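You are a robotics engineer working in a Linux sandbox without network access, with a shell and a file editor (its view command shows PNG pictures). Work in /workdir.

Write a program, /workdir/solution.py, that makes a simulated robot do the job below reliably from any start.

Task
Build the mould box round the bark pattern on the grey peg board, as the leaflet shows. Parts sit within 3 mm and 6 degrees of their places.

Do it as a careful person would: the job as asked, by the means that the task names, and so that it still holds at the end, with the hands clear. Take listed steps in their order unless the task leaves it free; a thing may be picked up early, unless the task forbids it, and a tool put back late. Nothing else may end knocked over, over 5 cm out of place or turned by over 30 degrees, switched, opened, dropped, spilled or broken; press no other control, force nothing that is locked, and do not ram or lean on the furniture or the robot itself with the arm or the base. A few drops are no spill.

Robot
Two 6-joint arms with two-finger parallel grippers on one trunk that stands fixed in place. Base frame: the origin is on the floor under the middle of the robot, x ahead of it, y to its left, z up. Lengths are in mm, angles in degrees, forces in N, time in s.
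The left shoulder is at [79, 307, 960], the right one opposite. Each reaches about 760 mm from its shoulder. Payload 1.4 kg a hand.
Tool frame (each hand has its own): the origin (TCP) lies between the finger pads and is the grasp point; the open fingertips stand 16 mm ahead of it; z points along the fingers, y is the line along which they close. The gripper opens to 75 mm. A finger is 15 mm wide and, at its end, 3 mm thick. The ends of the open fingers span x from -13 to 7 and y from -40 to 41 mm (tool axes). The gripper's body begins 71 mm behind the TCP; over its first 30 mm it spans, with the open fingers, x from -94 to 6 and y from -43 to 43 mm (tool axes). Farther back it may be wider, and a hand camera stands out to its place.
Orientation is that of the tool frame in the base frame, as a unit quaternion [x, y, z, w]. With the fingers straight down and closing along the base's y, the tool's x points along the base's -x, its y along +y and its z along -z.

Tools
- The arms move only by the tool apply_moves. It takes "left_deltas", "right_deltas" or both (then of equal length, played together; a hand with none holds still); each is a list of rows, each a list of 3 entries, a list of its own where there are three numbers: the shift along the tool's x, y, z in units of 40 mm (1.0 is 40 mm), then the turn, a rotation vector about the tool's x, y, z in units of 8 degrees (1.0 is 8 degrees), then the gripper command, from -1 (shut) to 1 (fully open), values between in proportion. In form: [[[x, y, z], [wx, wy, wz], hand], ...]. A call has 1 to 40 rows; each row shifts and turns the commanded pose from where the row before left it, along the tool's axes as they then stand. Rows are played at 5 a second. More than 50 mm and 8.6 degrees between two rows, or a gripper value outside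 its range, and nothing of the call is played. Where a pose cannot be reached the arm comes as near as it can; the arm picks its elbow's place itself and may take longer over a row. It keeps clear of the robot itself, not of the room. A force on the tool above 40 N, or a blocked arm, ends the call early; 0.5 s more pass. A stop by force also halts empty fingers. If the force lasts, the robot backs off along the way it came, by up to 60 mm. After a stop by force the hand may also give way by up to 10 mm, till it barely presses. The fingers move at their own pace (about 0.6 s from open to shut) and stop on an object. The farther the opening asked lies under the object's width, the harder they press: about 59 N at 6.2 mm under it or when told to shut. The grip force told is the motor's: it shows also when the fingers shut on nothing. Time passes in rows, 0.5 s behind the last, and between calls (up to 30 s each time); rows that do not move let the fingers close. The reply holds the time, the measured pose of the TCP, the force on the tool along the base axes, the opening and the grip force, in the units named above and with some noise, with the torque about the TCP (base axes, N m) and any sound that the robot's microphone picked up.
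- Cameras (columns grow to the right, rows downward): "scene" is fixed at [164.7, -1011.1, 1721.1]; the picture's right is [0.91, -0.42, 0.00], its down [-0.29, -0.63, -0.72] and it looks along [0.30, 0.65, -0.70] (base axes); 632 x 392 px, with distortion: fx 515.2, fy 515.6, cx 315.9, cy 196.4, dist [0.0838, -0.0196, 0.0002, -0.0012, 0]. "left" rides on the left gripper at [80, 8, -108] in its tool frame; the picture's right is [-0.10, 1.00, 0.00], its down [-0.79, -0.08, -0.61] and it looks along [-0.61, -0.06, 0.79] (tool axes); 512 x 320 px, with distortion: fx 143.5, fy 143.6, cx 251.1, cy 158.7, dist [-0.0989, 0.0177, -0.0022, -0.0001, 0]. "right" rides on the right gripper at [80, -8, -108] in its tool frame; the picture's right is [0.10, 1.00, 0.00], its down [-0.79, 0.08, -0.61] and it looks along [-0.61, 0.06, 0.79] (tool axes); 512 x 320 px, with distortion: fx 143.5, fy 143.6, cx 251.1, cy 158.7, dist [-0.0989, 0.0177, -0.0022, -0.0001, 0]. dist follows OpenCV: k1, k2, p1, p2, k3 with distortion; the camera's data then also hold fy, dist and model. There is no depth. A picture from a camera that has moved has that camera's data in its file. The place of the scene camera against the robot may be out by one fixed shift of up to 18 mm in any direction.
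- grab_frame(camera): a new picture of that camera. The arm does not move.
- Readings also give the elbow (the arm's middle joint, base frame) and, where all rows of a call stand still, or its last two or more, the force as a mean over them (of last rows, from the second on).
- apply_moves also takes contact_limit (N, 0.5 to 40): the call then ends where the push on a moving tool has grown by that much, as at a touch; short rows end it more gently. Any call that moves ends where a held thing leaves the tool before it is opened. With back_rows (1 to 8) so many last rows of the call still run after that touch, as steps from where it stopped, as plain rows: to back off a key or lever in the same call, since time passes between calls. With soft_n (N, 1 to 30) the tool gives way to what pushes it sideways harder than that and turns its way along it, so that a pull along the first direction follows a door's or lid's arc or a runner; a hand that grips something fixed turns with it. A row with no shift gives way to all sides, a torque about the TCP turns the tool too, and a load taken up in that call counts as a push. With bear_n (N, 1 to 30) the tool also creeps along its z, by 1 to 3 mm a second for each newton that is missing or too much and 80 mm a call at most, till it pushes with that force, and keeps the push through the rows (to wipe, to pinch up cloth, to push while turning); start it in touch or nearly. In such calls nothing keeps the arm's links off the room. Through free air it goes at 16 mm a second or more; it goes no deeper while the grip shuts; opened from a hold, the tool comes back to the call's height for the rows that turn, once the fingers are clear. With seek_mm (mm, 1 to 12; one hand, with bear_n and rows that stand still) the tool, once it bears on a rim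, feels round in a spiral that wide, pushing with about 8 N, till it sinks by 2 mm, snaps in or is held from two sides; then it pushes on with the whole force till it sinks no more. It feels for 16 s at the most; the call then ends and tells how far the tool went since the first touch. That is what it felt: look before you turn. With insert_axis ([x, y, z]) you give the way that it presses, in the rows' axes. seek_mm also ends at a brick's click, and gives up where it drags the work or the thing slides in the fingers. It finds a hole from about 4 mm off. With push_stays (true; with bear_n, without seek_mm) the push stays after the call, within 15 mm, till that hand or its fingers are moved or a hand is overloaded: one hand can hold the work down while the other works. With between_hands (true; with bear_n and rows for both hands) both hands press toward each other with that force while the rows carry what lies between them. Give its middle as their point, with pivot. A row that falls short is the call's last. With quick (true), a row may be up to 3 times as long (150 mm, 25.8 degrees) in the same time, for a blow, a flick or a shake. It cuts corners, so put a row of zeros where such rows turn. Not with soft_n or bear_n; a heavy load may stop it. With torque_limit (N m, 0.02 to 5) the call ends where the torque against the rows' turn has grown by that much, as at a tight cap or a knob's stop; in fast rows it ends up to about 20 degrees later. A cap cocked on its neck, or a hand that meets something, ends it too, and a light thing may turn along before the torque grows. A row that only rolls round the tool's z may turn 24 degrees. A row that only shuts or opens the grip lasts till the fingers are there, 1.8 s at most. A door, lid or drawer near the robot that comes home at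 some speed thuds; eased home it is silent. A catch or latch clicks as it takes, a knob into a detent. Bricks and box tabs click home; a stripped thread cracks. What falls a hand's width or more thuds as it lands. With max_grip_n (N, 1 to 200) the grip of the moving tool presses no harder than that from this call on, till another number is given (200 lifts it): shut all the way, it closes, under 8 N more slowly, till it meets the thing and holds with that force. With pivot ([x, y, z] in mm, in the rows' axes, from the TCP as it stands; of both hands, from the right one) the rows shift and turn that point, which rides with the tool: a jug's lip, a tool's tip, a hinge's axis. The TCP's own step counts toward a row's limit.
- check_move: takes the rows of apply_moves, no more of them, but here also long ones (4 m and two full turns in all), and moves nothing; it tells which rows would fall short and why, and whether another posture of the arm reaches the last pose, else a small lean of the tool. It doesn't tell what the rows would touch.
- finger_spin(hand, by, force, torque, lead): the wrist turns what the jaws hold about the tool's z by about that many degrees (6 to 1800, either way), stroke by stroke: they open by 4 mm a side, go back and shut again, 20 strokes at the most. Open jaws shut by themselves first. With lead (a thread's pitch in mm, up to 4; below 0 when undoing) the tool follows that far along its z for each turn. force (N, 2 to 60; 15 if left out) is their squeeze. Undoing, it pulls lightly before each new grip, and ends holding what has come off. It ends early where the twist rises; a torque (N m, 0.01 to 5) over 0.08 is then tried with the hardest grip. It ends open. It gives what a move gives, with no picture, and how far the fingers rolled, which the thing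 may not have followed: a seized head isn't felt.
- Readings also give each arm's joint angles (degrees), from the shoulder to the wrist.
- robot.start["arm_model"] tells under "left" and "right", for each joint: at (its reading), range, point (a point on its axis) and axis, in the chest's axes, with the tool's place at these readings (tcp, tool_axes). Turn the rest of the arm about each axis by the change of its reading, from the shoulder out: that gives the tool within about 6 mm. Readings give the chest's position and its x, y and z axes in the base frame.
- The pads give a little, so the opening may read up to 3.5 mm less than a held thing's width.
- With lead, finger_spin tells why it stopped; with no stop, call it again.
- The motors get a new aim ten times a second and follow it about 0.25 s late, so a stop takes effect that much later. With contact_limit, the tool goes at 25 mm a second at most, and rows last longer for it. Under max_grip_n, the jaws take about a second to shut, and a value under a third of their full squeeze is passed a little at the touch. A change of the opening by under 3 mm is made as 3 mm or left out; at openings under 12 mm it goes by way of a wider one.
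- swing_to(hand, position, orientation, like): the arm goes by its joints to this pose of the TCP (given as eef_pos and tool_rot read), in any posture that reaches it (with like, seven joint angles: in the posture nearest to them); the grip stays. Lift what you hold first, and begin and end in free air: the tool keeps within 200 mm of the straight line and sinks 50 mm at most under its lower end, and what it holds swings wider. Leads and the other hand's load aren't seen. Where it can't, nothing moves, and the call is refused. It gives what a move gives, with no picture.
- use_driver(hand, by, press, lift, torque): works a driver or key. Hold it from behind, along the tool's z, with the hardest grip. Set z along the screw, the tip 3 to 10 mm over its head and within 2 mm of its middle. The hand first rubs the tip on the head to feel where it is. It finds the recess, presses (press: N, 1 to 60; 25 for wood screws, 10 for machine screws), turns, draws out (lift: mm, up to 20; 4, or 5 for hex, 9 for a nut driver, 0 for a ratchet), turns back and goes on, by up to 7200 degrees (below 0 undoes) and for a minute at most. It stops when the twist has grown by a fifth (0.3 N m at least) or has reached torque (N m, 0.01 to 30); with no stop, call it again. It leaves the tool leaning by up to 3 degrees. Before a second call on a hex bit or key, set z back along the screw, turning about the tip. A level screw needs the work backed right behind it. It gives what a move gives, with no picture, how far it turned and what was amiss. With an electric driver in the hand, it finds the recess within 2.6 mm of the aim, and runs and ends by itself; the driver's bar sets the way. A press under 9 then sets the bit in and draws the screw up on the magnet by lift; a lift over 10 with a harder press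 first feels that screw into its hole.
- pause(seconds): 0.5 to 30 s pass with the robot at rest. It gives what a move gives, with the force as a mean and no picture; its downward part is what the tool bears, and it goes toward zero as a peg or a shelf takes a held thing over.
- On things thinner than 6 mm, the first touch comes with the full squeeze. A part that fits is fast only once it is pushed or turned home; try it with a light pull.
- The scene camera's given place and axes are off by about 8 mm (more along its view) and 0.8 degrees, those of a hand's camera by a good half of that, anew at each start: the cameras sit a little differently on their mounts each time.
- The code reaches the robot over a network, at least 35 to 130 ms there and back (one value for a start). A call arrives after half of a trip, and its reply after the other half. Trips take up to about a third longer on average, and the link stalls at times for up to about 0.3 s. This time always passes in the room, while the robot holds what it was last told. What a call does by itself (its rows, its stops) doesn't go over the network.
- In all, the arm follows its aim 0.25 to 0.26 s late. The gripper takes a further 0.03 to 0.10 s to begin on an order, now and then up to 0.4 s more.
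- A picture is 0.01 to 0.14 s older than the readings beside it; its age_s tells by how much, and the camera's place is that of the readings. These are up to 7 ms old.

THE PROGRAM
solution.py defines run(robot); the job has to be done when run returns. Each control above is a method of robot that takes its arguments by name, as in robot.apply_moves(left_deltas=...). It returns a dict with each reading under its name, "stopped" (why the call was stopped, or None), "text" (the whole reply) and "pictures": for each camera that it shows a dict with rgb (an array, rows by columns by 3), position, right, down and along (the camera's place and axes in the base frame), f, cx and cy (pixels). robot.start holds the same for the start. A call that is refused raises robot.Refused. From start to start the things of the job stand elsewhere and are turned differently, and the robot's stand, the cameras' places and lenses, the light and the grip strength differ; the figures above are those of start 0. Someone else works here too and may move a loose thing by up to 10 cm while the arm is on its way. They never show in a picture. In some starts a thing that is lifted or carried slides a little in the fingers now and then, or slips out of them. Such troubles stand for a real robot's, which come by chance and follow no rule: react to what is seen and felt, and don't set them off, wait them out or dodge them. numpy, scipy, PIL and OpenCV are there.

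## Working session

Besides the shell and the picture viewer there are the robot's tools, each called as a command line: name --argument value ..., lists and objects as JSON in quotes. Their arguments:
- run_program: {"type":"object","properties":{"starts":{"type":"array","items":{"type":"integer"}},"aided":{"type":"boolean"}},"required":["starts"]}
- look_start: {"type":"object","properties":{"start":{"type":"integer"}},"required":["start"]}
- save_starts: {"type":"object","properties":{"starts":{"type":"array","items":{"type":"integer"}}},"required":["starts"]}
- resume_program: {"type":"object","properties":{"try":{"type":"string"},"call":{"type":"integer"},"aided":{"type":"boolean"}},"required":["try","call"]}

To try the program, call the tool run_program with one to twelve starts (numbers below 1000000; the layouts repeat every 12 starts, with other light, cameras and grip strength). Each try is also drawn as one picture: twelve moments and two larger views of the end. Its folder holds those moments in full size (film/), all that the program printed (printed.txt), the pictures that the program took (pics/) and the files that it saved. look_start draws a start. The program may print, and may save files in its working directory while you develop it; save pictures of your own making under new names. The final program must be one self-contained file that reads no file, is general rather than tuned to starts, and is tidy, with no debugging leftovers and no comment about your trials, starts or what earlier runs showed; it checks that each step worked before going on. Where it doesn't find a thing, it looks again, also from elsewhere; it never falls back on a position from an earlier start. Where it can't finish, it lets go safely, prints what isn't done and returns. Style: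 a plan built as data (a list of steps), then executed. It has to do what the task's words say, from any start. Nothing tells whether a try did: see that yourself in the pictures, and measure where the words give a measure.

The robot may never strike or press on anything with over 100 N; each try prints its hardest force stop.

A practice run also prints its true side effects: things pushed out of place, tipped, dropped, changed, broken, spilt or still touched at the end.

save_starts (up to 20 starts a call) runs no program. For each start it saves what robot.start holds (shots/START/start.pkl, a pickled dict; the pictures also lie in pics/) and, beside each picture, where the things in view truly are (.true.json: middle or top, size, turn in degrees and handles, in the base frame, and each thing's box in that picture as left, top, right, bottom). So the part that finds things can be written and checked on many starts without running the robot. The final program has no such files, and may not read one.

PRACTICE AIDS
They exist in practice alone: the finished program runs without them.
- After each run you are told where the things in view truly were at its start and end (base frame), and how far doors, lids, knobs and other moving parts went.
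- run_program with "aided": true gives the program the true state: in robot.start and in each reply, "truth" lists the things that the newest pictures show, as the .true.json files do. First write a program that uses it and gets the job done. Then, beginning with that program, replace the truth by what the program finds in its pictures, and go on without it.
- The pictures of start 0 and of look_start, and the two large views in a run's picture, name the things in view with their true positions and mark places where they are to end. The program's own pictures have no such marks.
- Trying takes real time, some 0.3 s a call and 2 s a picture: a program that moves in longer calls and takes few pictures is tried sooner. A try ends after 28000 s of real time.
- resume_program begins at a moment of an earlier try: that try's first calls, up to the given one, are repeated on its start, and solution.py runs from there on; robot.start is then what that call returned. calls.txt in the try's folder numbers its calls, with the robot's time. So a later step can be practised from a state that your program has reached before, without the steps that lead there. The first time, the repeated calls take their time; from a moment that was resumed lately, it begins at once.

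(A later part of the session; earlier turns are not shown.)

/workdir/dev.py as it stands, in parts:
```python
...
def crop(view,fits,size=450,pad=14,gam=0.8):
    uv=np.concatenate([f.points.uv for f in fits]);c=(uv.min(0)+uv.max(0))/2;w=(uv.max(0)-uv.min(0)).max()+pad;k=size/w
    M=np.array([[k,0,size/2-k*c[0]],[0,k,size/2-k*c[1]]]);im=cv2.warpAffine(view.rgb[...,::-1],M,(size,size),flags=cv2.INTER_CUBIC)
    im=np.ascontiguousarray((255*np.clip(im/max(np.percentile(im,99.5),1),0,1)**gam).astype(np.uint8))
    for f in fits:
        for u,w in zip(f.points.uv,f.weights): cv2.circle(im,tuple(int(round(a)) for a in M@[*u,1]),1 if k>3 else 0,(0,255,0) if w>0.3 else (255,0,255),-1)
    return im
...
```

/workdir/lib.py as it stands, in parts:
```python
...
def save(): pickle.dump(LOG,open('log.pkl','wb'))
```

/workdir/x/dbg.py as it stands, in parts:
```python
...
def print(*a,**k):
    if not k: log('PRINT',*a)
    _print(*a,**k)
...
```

View /workdir/endviews/e0.png

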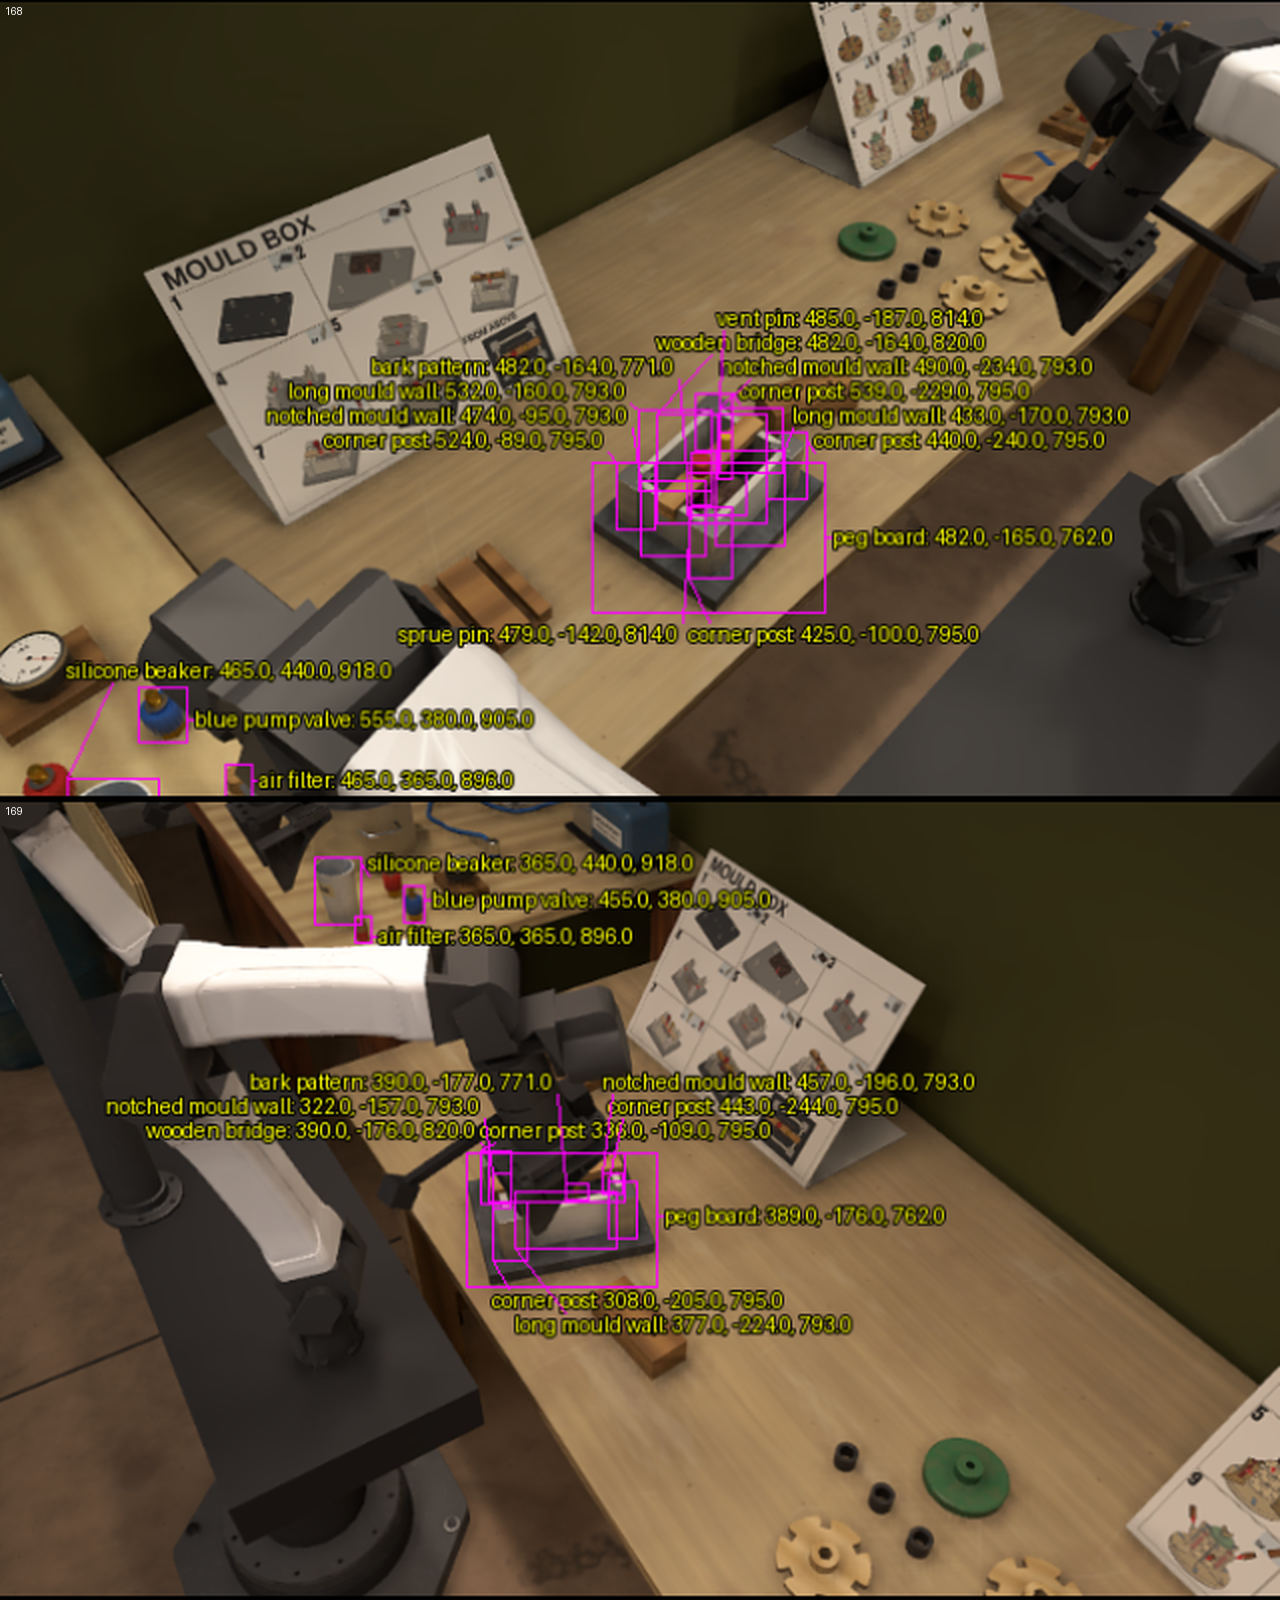

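View /workdir/endviews/e1.png

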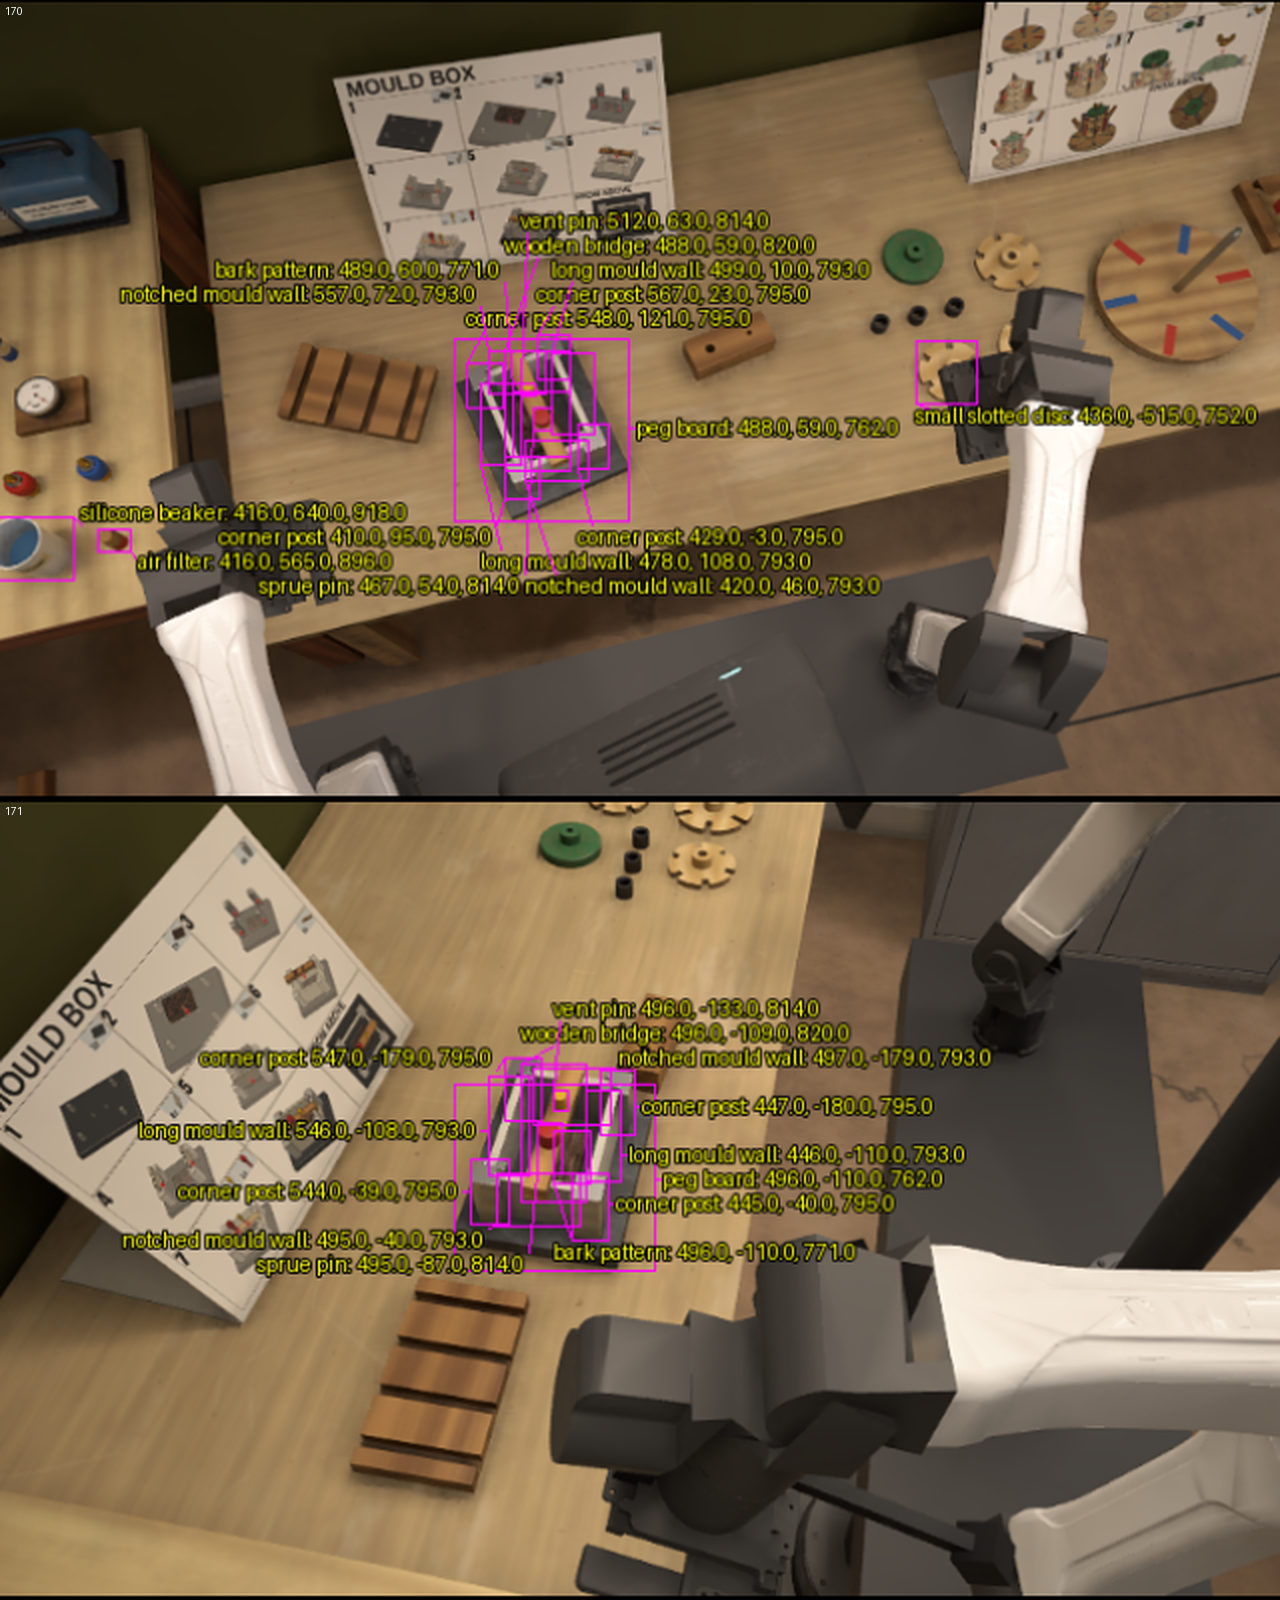

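View /workdir/endviews/e2.png

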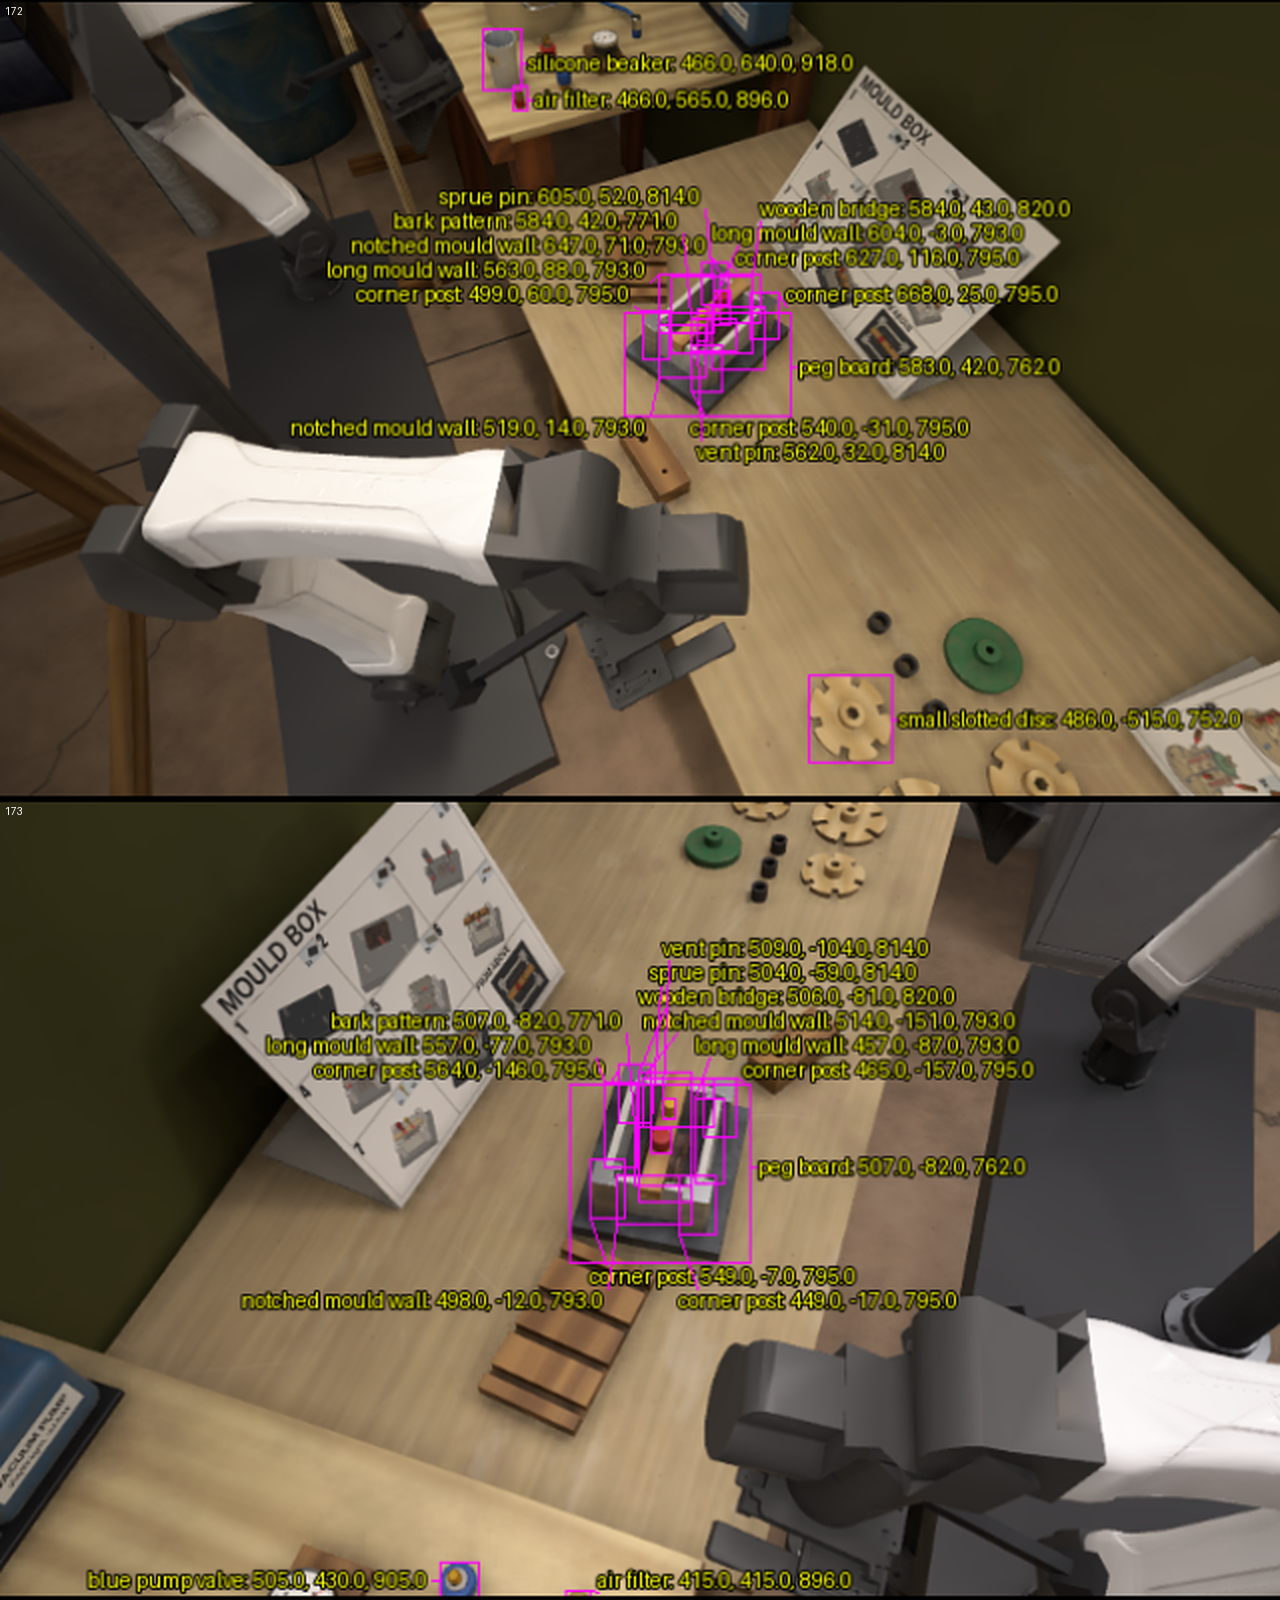

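View /workdir/endviews/e3.png

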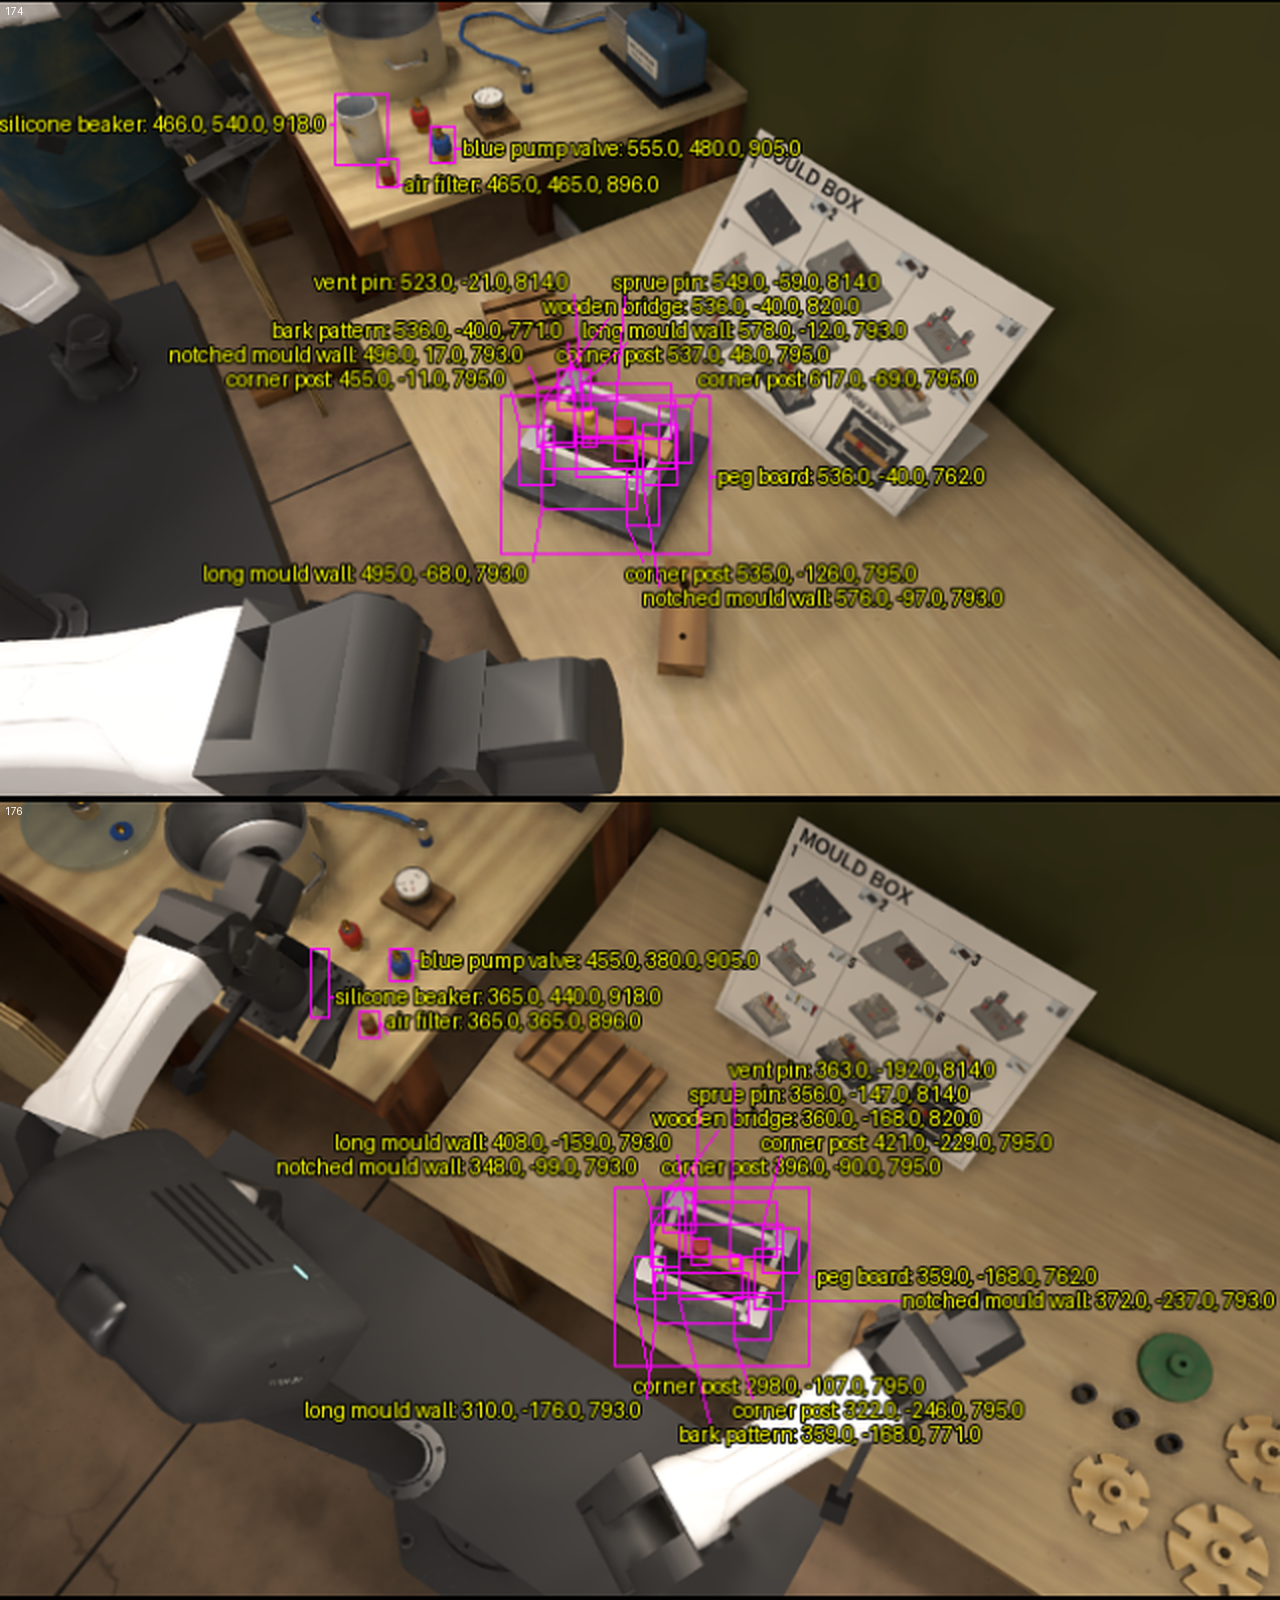

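View /workdir/endviews/e4.png

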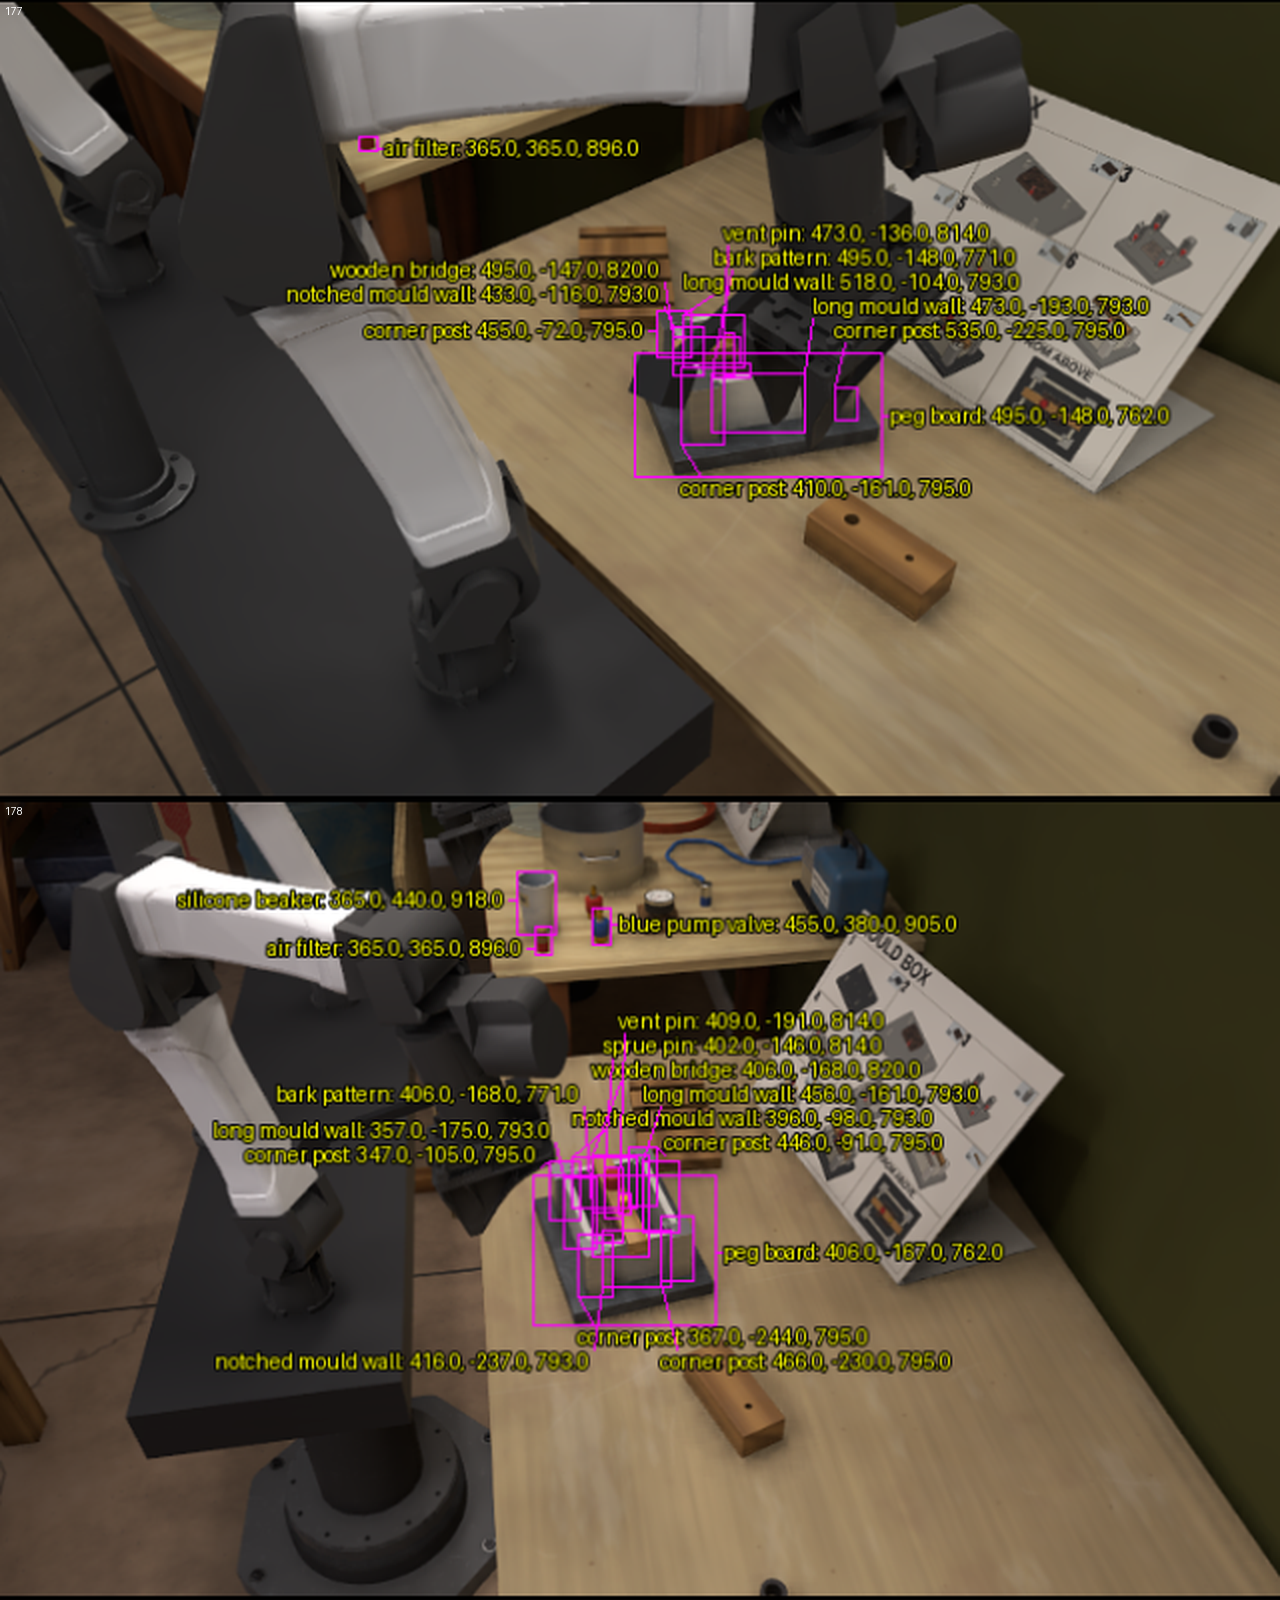

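```bash
cd /workdir && python3 - <<'E'
from PIL import Image, ImageDraw
ims=[]
for s in (169,177):
    im=Image.open(f'runs/039_start{s}/film.png').convert('RGB'); w,h=im.size
    c=im.crop((640,600,w,h)).resize((1280,(h-600)*2),Image.LANCZOS)
    ImageDraw.Draw(c).text((5,5),str(s),fill=(255,255,255)); ims.append(c)
out=Image.new('RGB',(1280,1600))
for k,i in enumerate(ims): out.paste(i,(0,800*k))
out.save('endviews/hand.png')
E
```

```text
(no output)
```

View /workdir/endviews/hand.png

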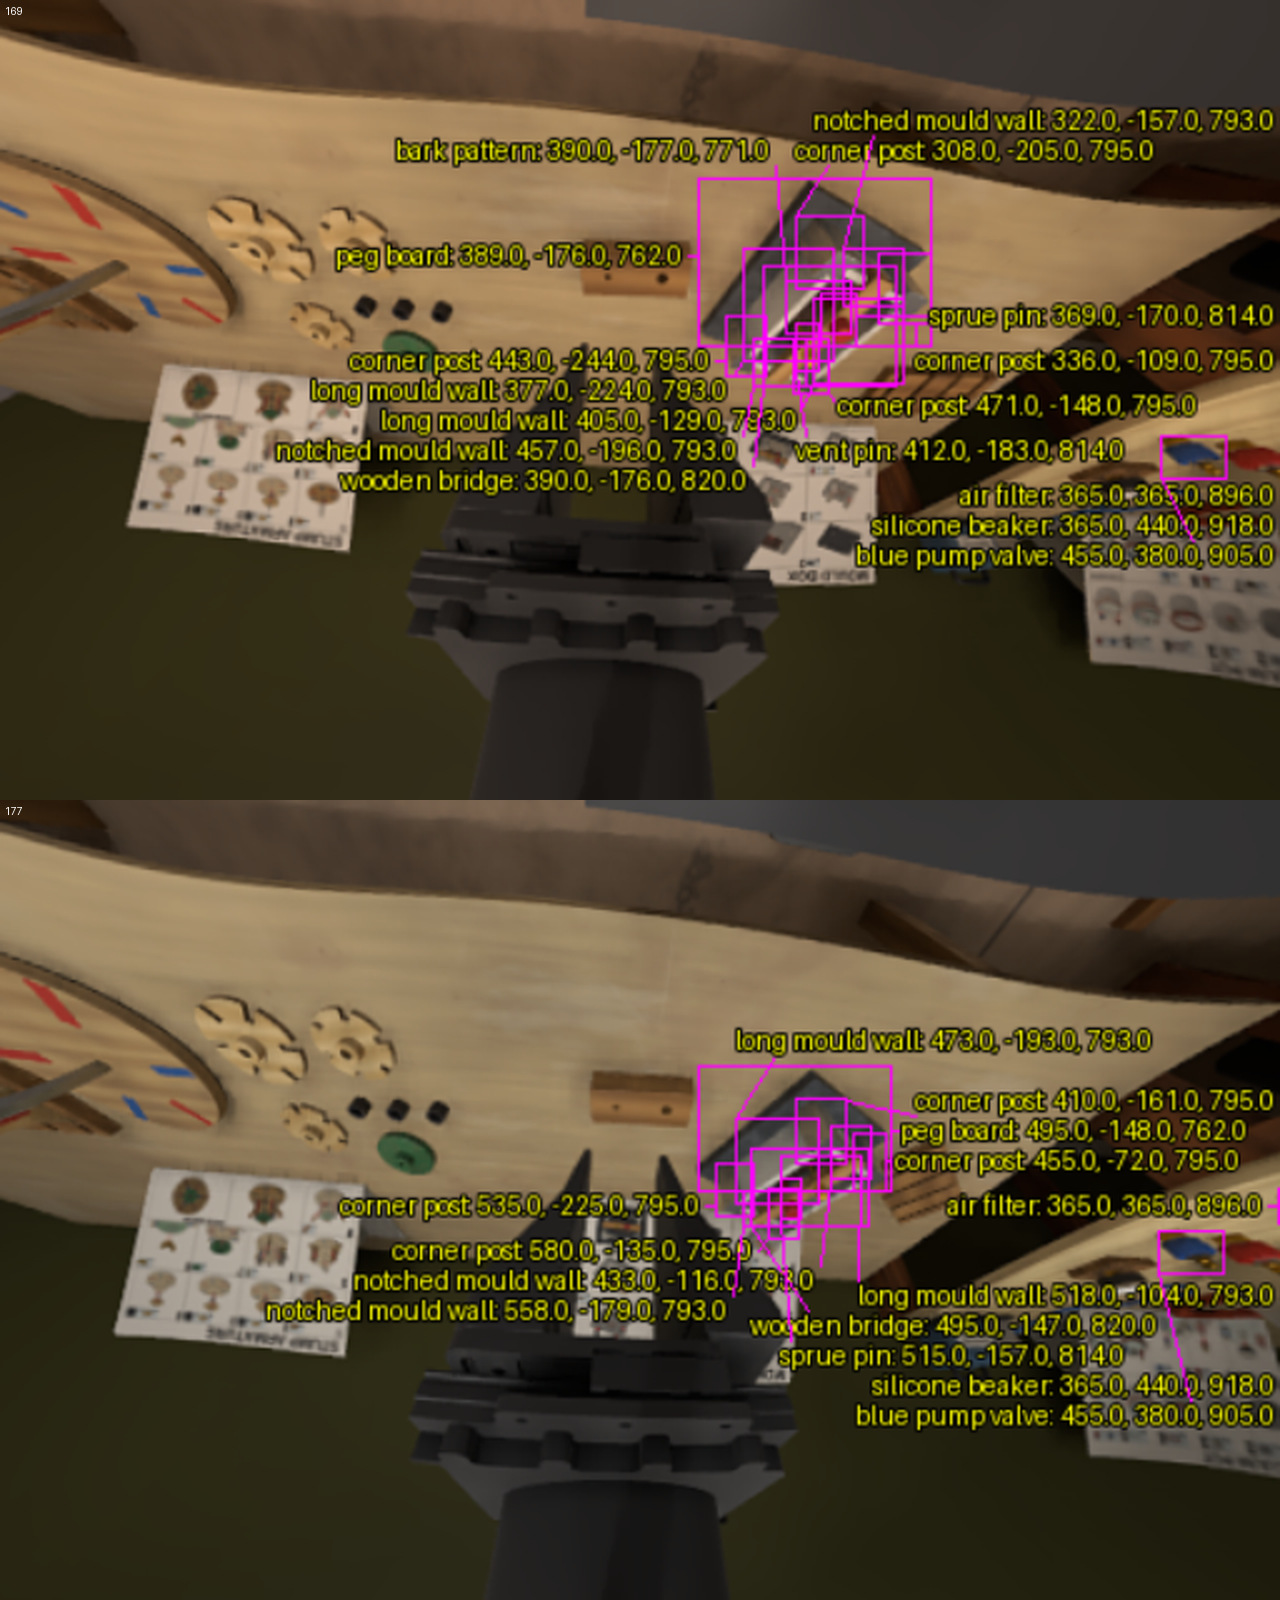

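```bash
cd /workdir && python3 - <<'E'
import numpy as np
from itertools import permutations
# board, pattern, posts x4, notched x2, long x2, bridge, sprue, vent
D={
168:[(482,-165),(482,-164),(539,-229),(440,-240),(524,-89),(425,-100),(490,-234),(474,-95),(532,-160),(433,-170),(482,-164),(479,-142),(485,-187)],
169:[(389,-176),(390,-177),(443,-244),(308,-205),(336,-109),(471,-148),(322,-157),(457,-196),(377,-224),(405,-129),(390,-176),(369,-170),(412,-183)],
170:[(488,59),(489,60),(567,23),(548,121),(410,95),(429,-3),(557,72),(420,46),(499,10),(478,108),(488,59),(467,54),(512,63)],
171:[(496,-110),(496,-110),(547,-179),(447,-180),(544,-39),(445,-40),(497,-179),(495,-40),(546,-108),(446,-110),(496,-109),(495,-87),(496,-133)],
172:[(583,42),(584,42),(627,116),(668,25),(499,60),(540,-31),(647,71),(519,14),(604,-3),(563,88),(584,43),(605,52),(562,32)],
173:[(507,-82),(507,-82),(564,-146),(465,-157),(549,-7),(449,-17),(514,-151),(498,-12),(557,-77),(457,-87),(506,-81),(504,-59),(509,-104)],
174:[(536,-40),(536,-40),(537,46),(617,-69),(455,-11),(535,-126),(496,17),(576,-97),(578,-12),(495,-68),(536,-40),(549,-59),(523,-21)],
175:[(503,24),(503,23),(451,-45),(551,-48),(555,92),(455,95),(504,93),(500,-46),(553,22),(453,25),(502,22),(501,0),(502,46)],
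176:[(359,-168),(359,-168),(421,-229),(396,-90),(298,-107),(322,-246),(348,-99),(372,-237),(408,-159),(310,-176),(360,-168),(356,-147),(363,-192)],
177:[(495,-148),(495,-148),(455,-72),(535,-225),(410,-161),(580,-135),(433,-116),(558,-179),(518,-104),(473,-193),(495,-147),(515,-157),(473,-136)],
178:[(406,-167),(406,-168),(446,-91),(347,-105),(367,-244),(466,-230),(396,-98),(416,-237),(456,-161),(357,-175),(406,-168),(402,-146),(409,-191)],
179:[(468,-152),(469,-152),(393,-109),(484,-67),(543,-194),(453,-236),(440,-88),(498,-214),(514,-130),(423,-172),(469,-150),(460,-129),(479,-171)]}
for s,P in D.items():
    P=np.array(P,float); c=(P[0]+P[2:6].sum(0))/5
    z=(P-c)@[1,1j]; u=(z[12]-z[11]); u/=abs(u)
    pegs=np.array([-70-50j,70-50j,70+50j,-70+50j])
    near=lambda w,S:S[np.argmin(abs(w[:,None]-S),1)]
    k=near(z[2:6]/u,pegs); u=(z[2:6]*k.conj()).sum(); u/=abs(u); w=z/u
    e=dict(pattern=abs(w[1]),posts=abs(w[2:6]-k).max(),notched=abs(w[6:8]-near(w[6:8],np.array([70,-70.]))).max(),
           long=abs(w[8:10]-near(w[8:10],np.array([50j,-50j]))).max(),bridge=abs(w[10]),sprue=abs(w[11]+22),vent=abs(w[12]-24))
    print(s,' '.join(f'{a} {b:.1f}' for a,b in e.items()))
E
md5sum solution.py
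```

```text
168 pattern 0.6 posts 0.6 notched 0.5 long 0.8 bridge 0.6 sprue 1.0 vent 1.5
169 pattern 0.8 posts 0.5 notched 0.4 long 1.8 bridge 0.7 sprue 0.8 vent 0.5
170 pattern 1.2 posts 0.5 notched 0.4 long 1.3 bridge 0.4 sprue 0.9 vent 0.5
171 pattern 0.4 posts 0.7 notched 0.6 long 0.9 bridge 0.6 sprue 0.8 vent 0.6
172 pattern 0.7 posts 0.8 notched 0.5 long 0.5 bridge 0.8 sprue 1.6 vent 0.9
173 pattern 0.3 posts 0.8 notched 1.2 long 0.8 bridge 1.1 sprue 1.0 vent 1.7
174 pattern 0.0 posts 0.1 notched 0.5 long 1.1 bridge 0.0 sprue 1.0 vent 1.0
175 pattern 0.6 posts 0.2 notched 1.2 long 0.1 bridge 1.9 sprue 2.1 vent 2.3
176 pattern 0.2 posts 0.8 notched 0.9 long 0.6 bridge 0.8 sprue 0.9 vent 0.5
177 pattern 0.2 posts 0.6 notched 1.0 long 0.6 bridge 1.2 sprue 1.2 vent 1.5
178 pattern 0.7 posts 0.4 notched 0.5 long 0.7 bridge 0.7 sprue 1.3 vent 0.8
179 pattern 0.9 posts 0.5 notched 1.4 long 0.8 bridge 1.8 sprue 2.9 vent 2.4
75564f7a52a1ba50d88d0f9d47386855  solution.py
```

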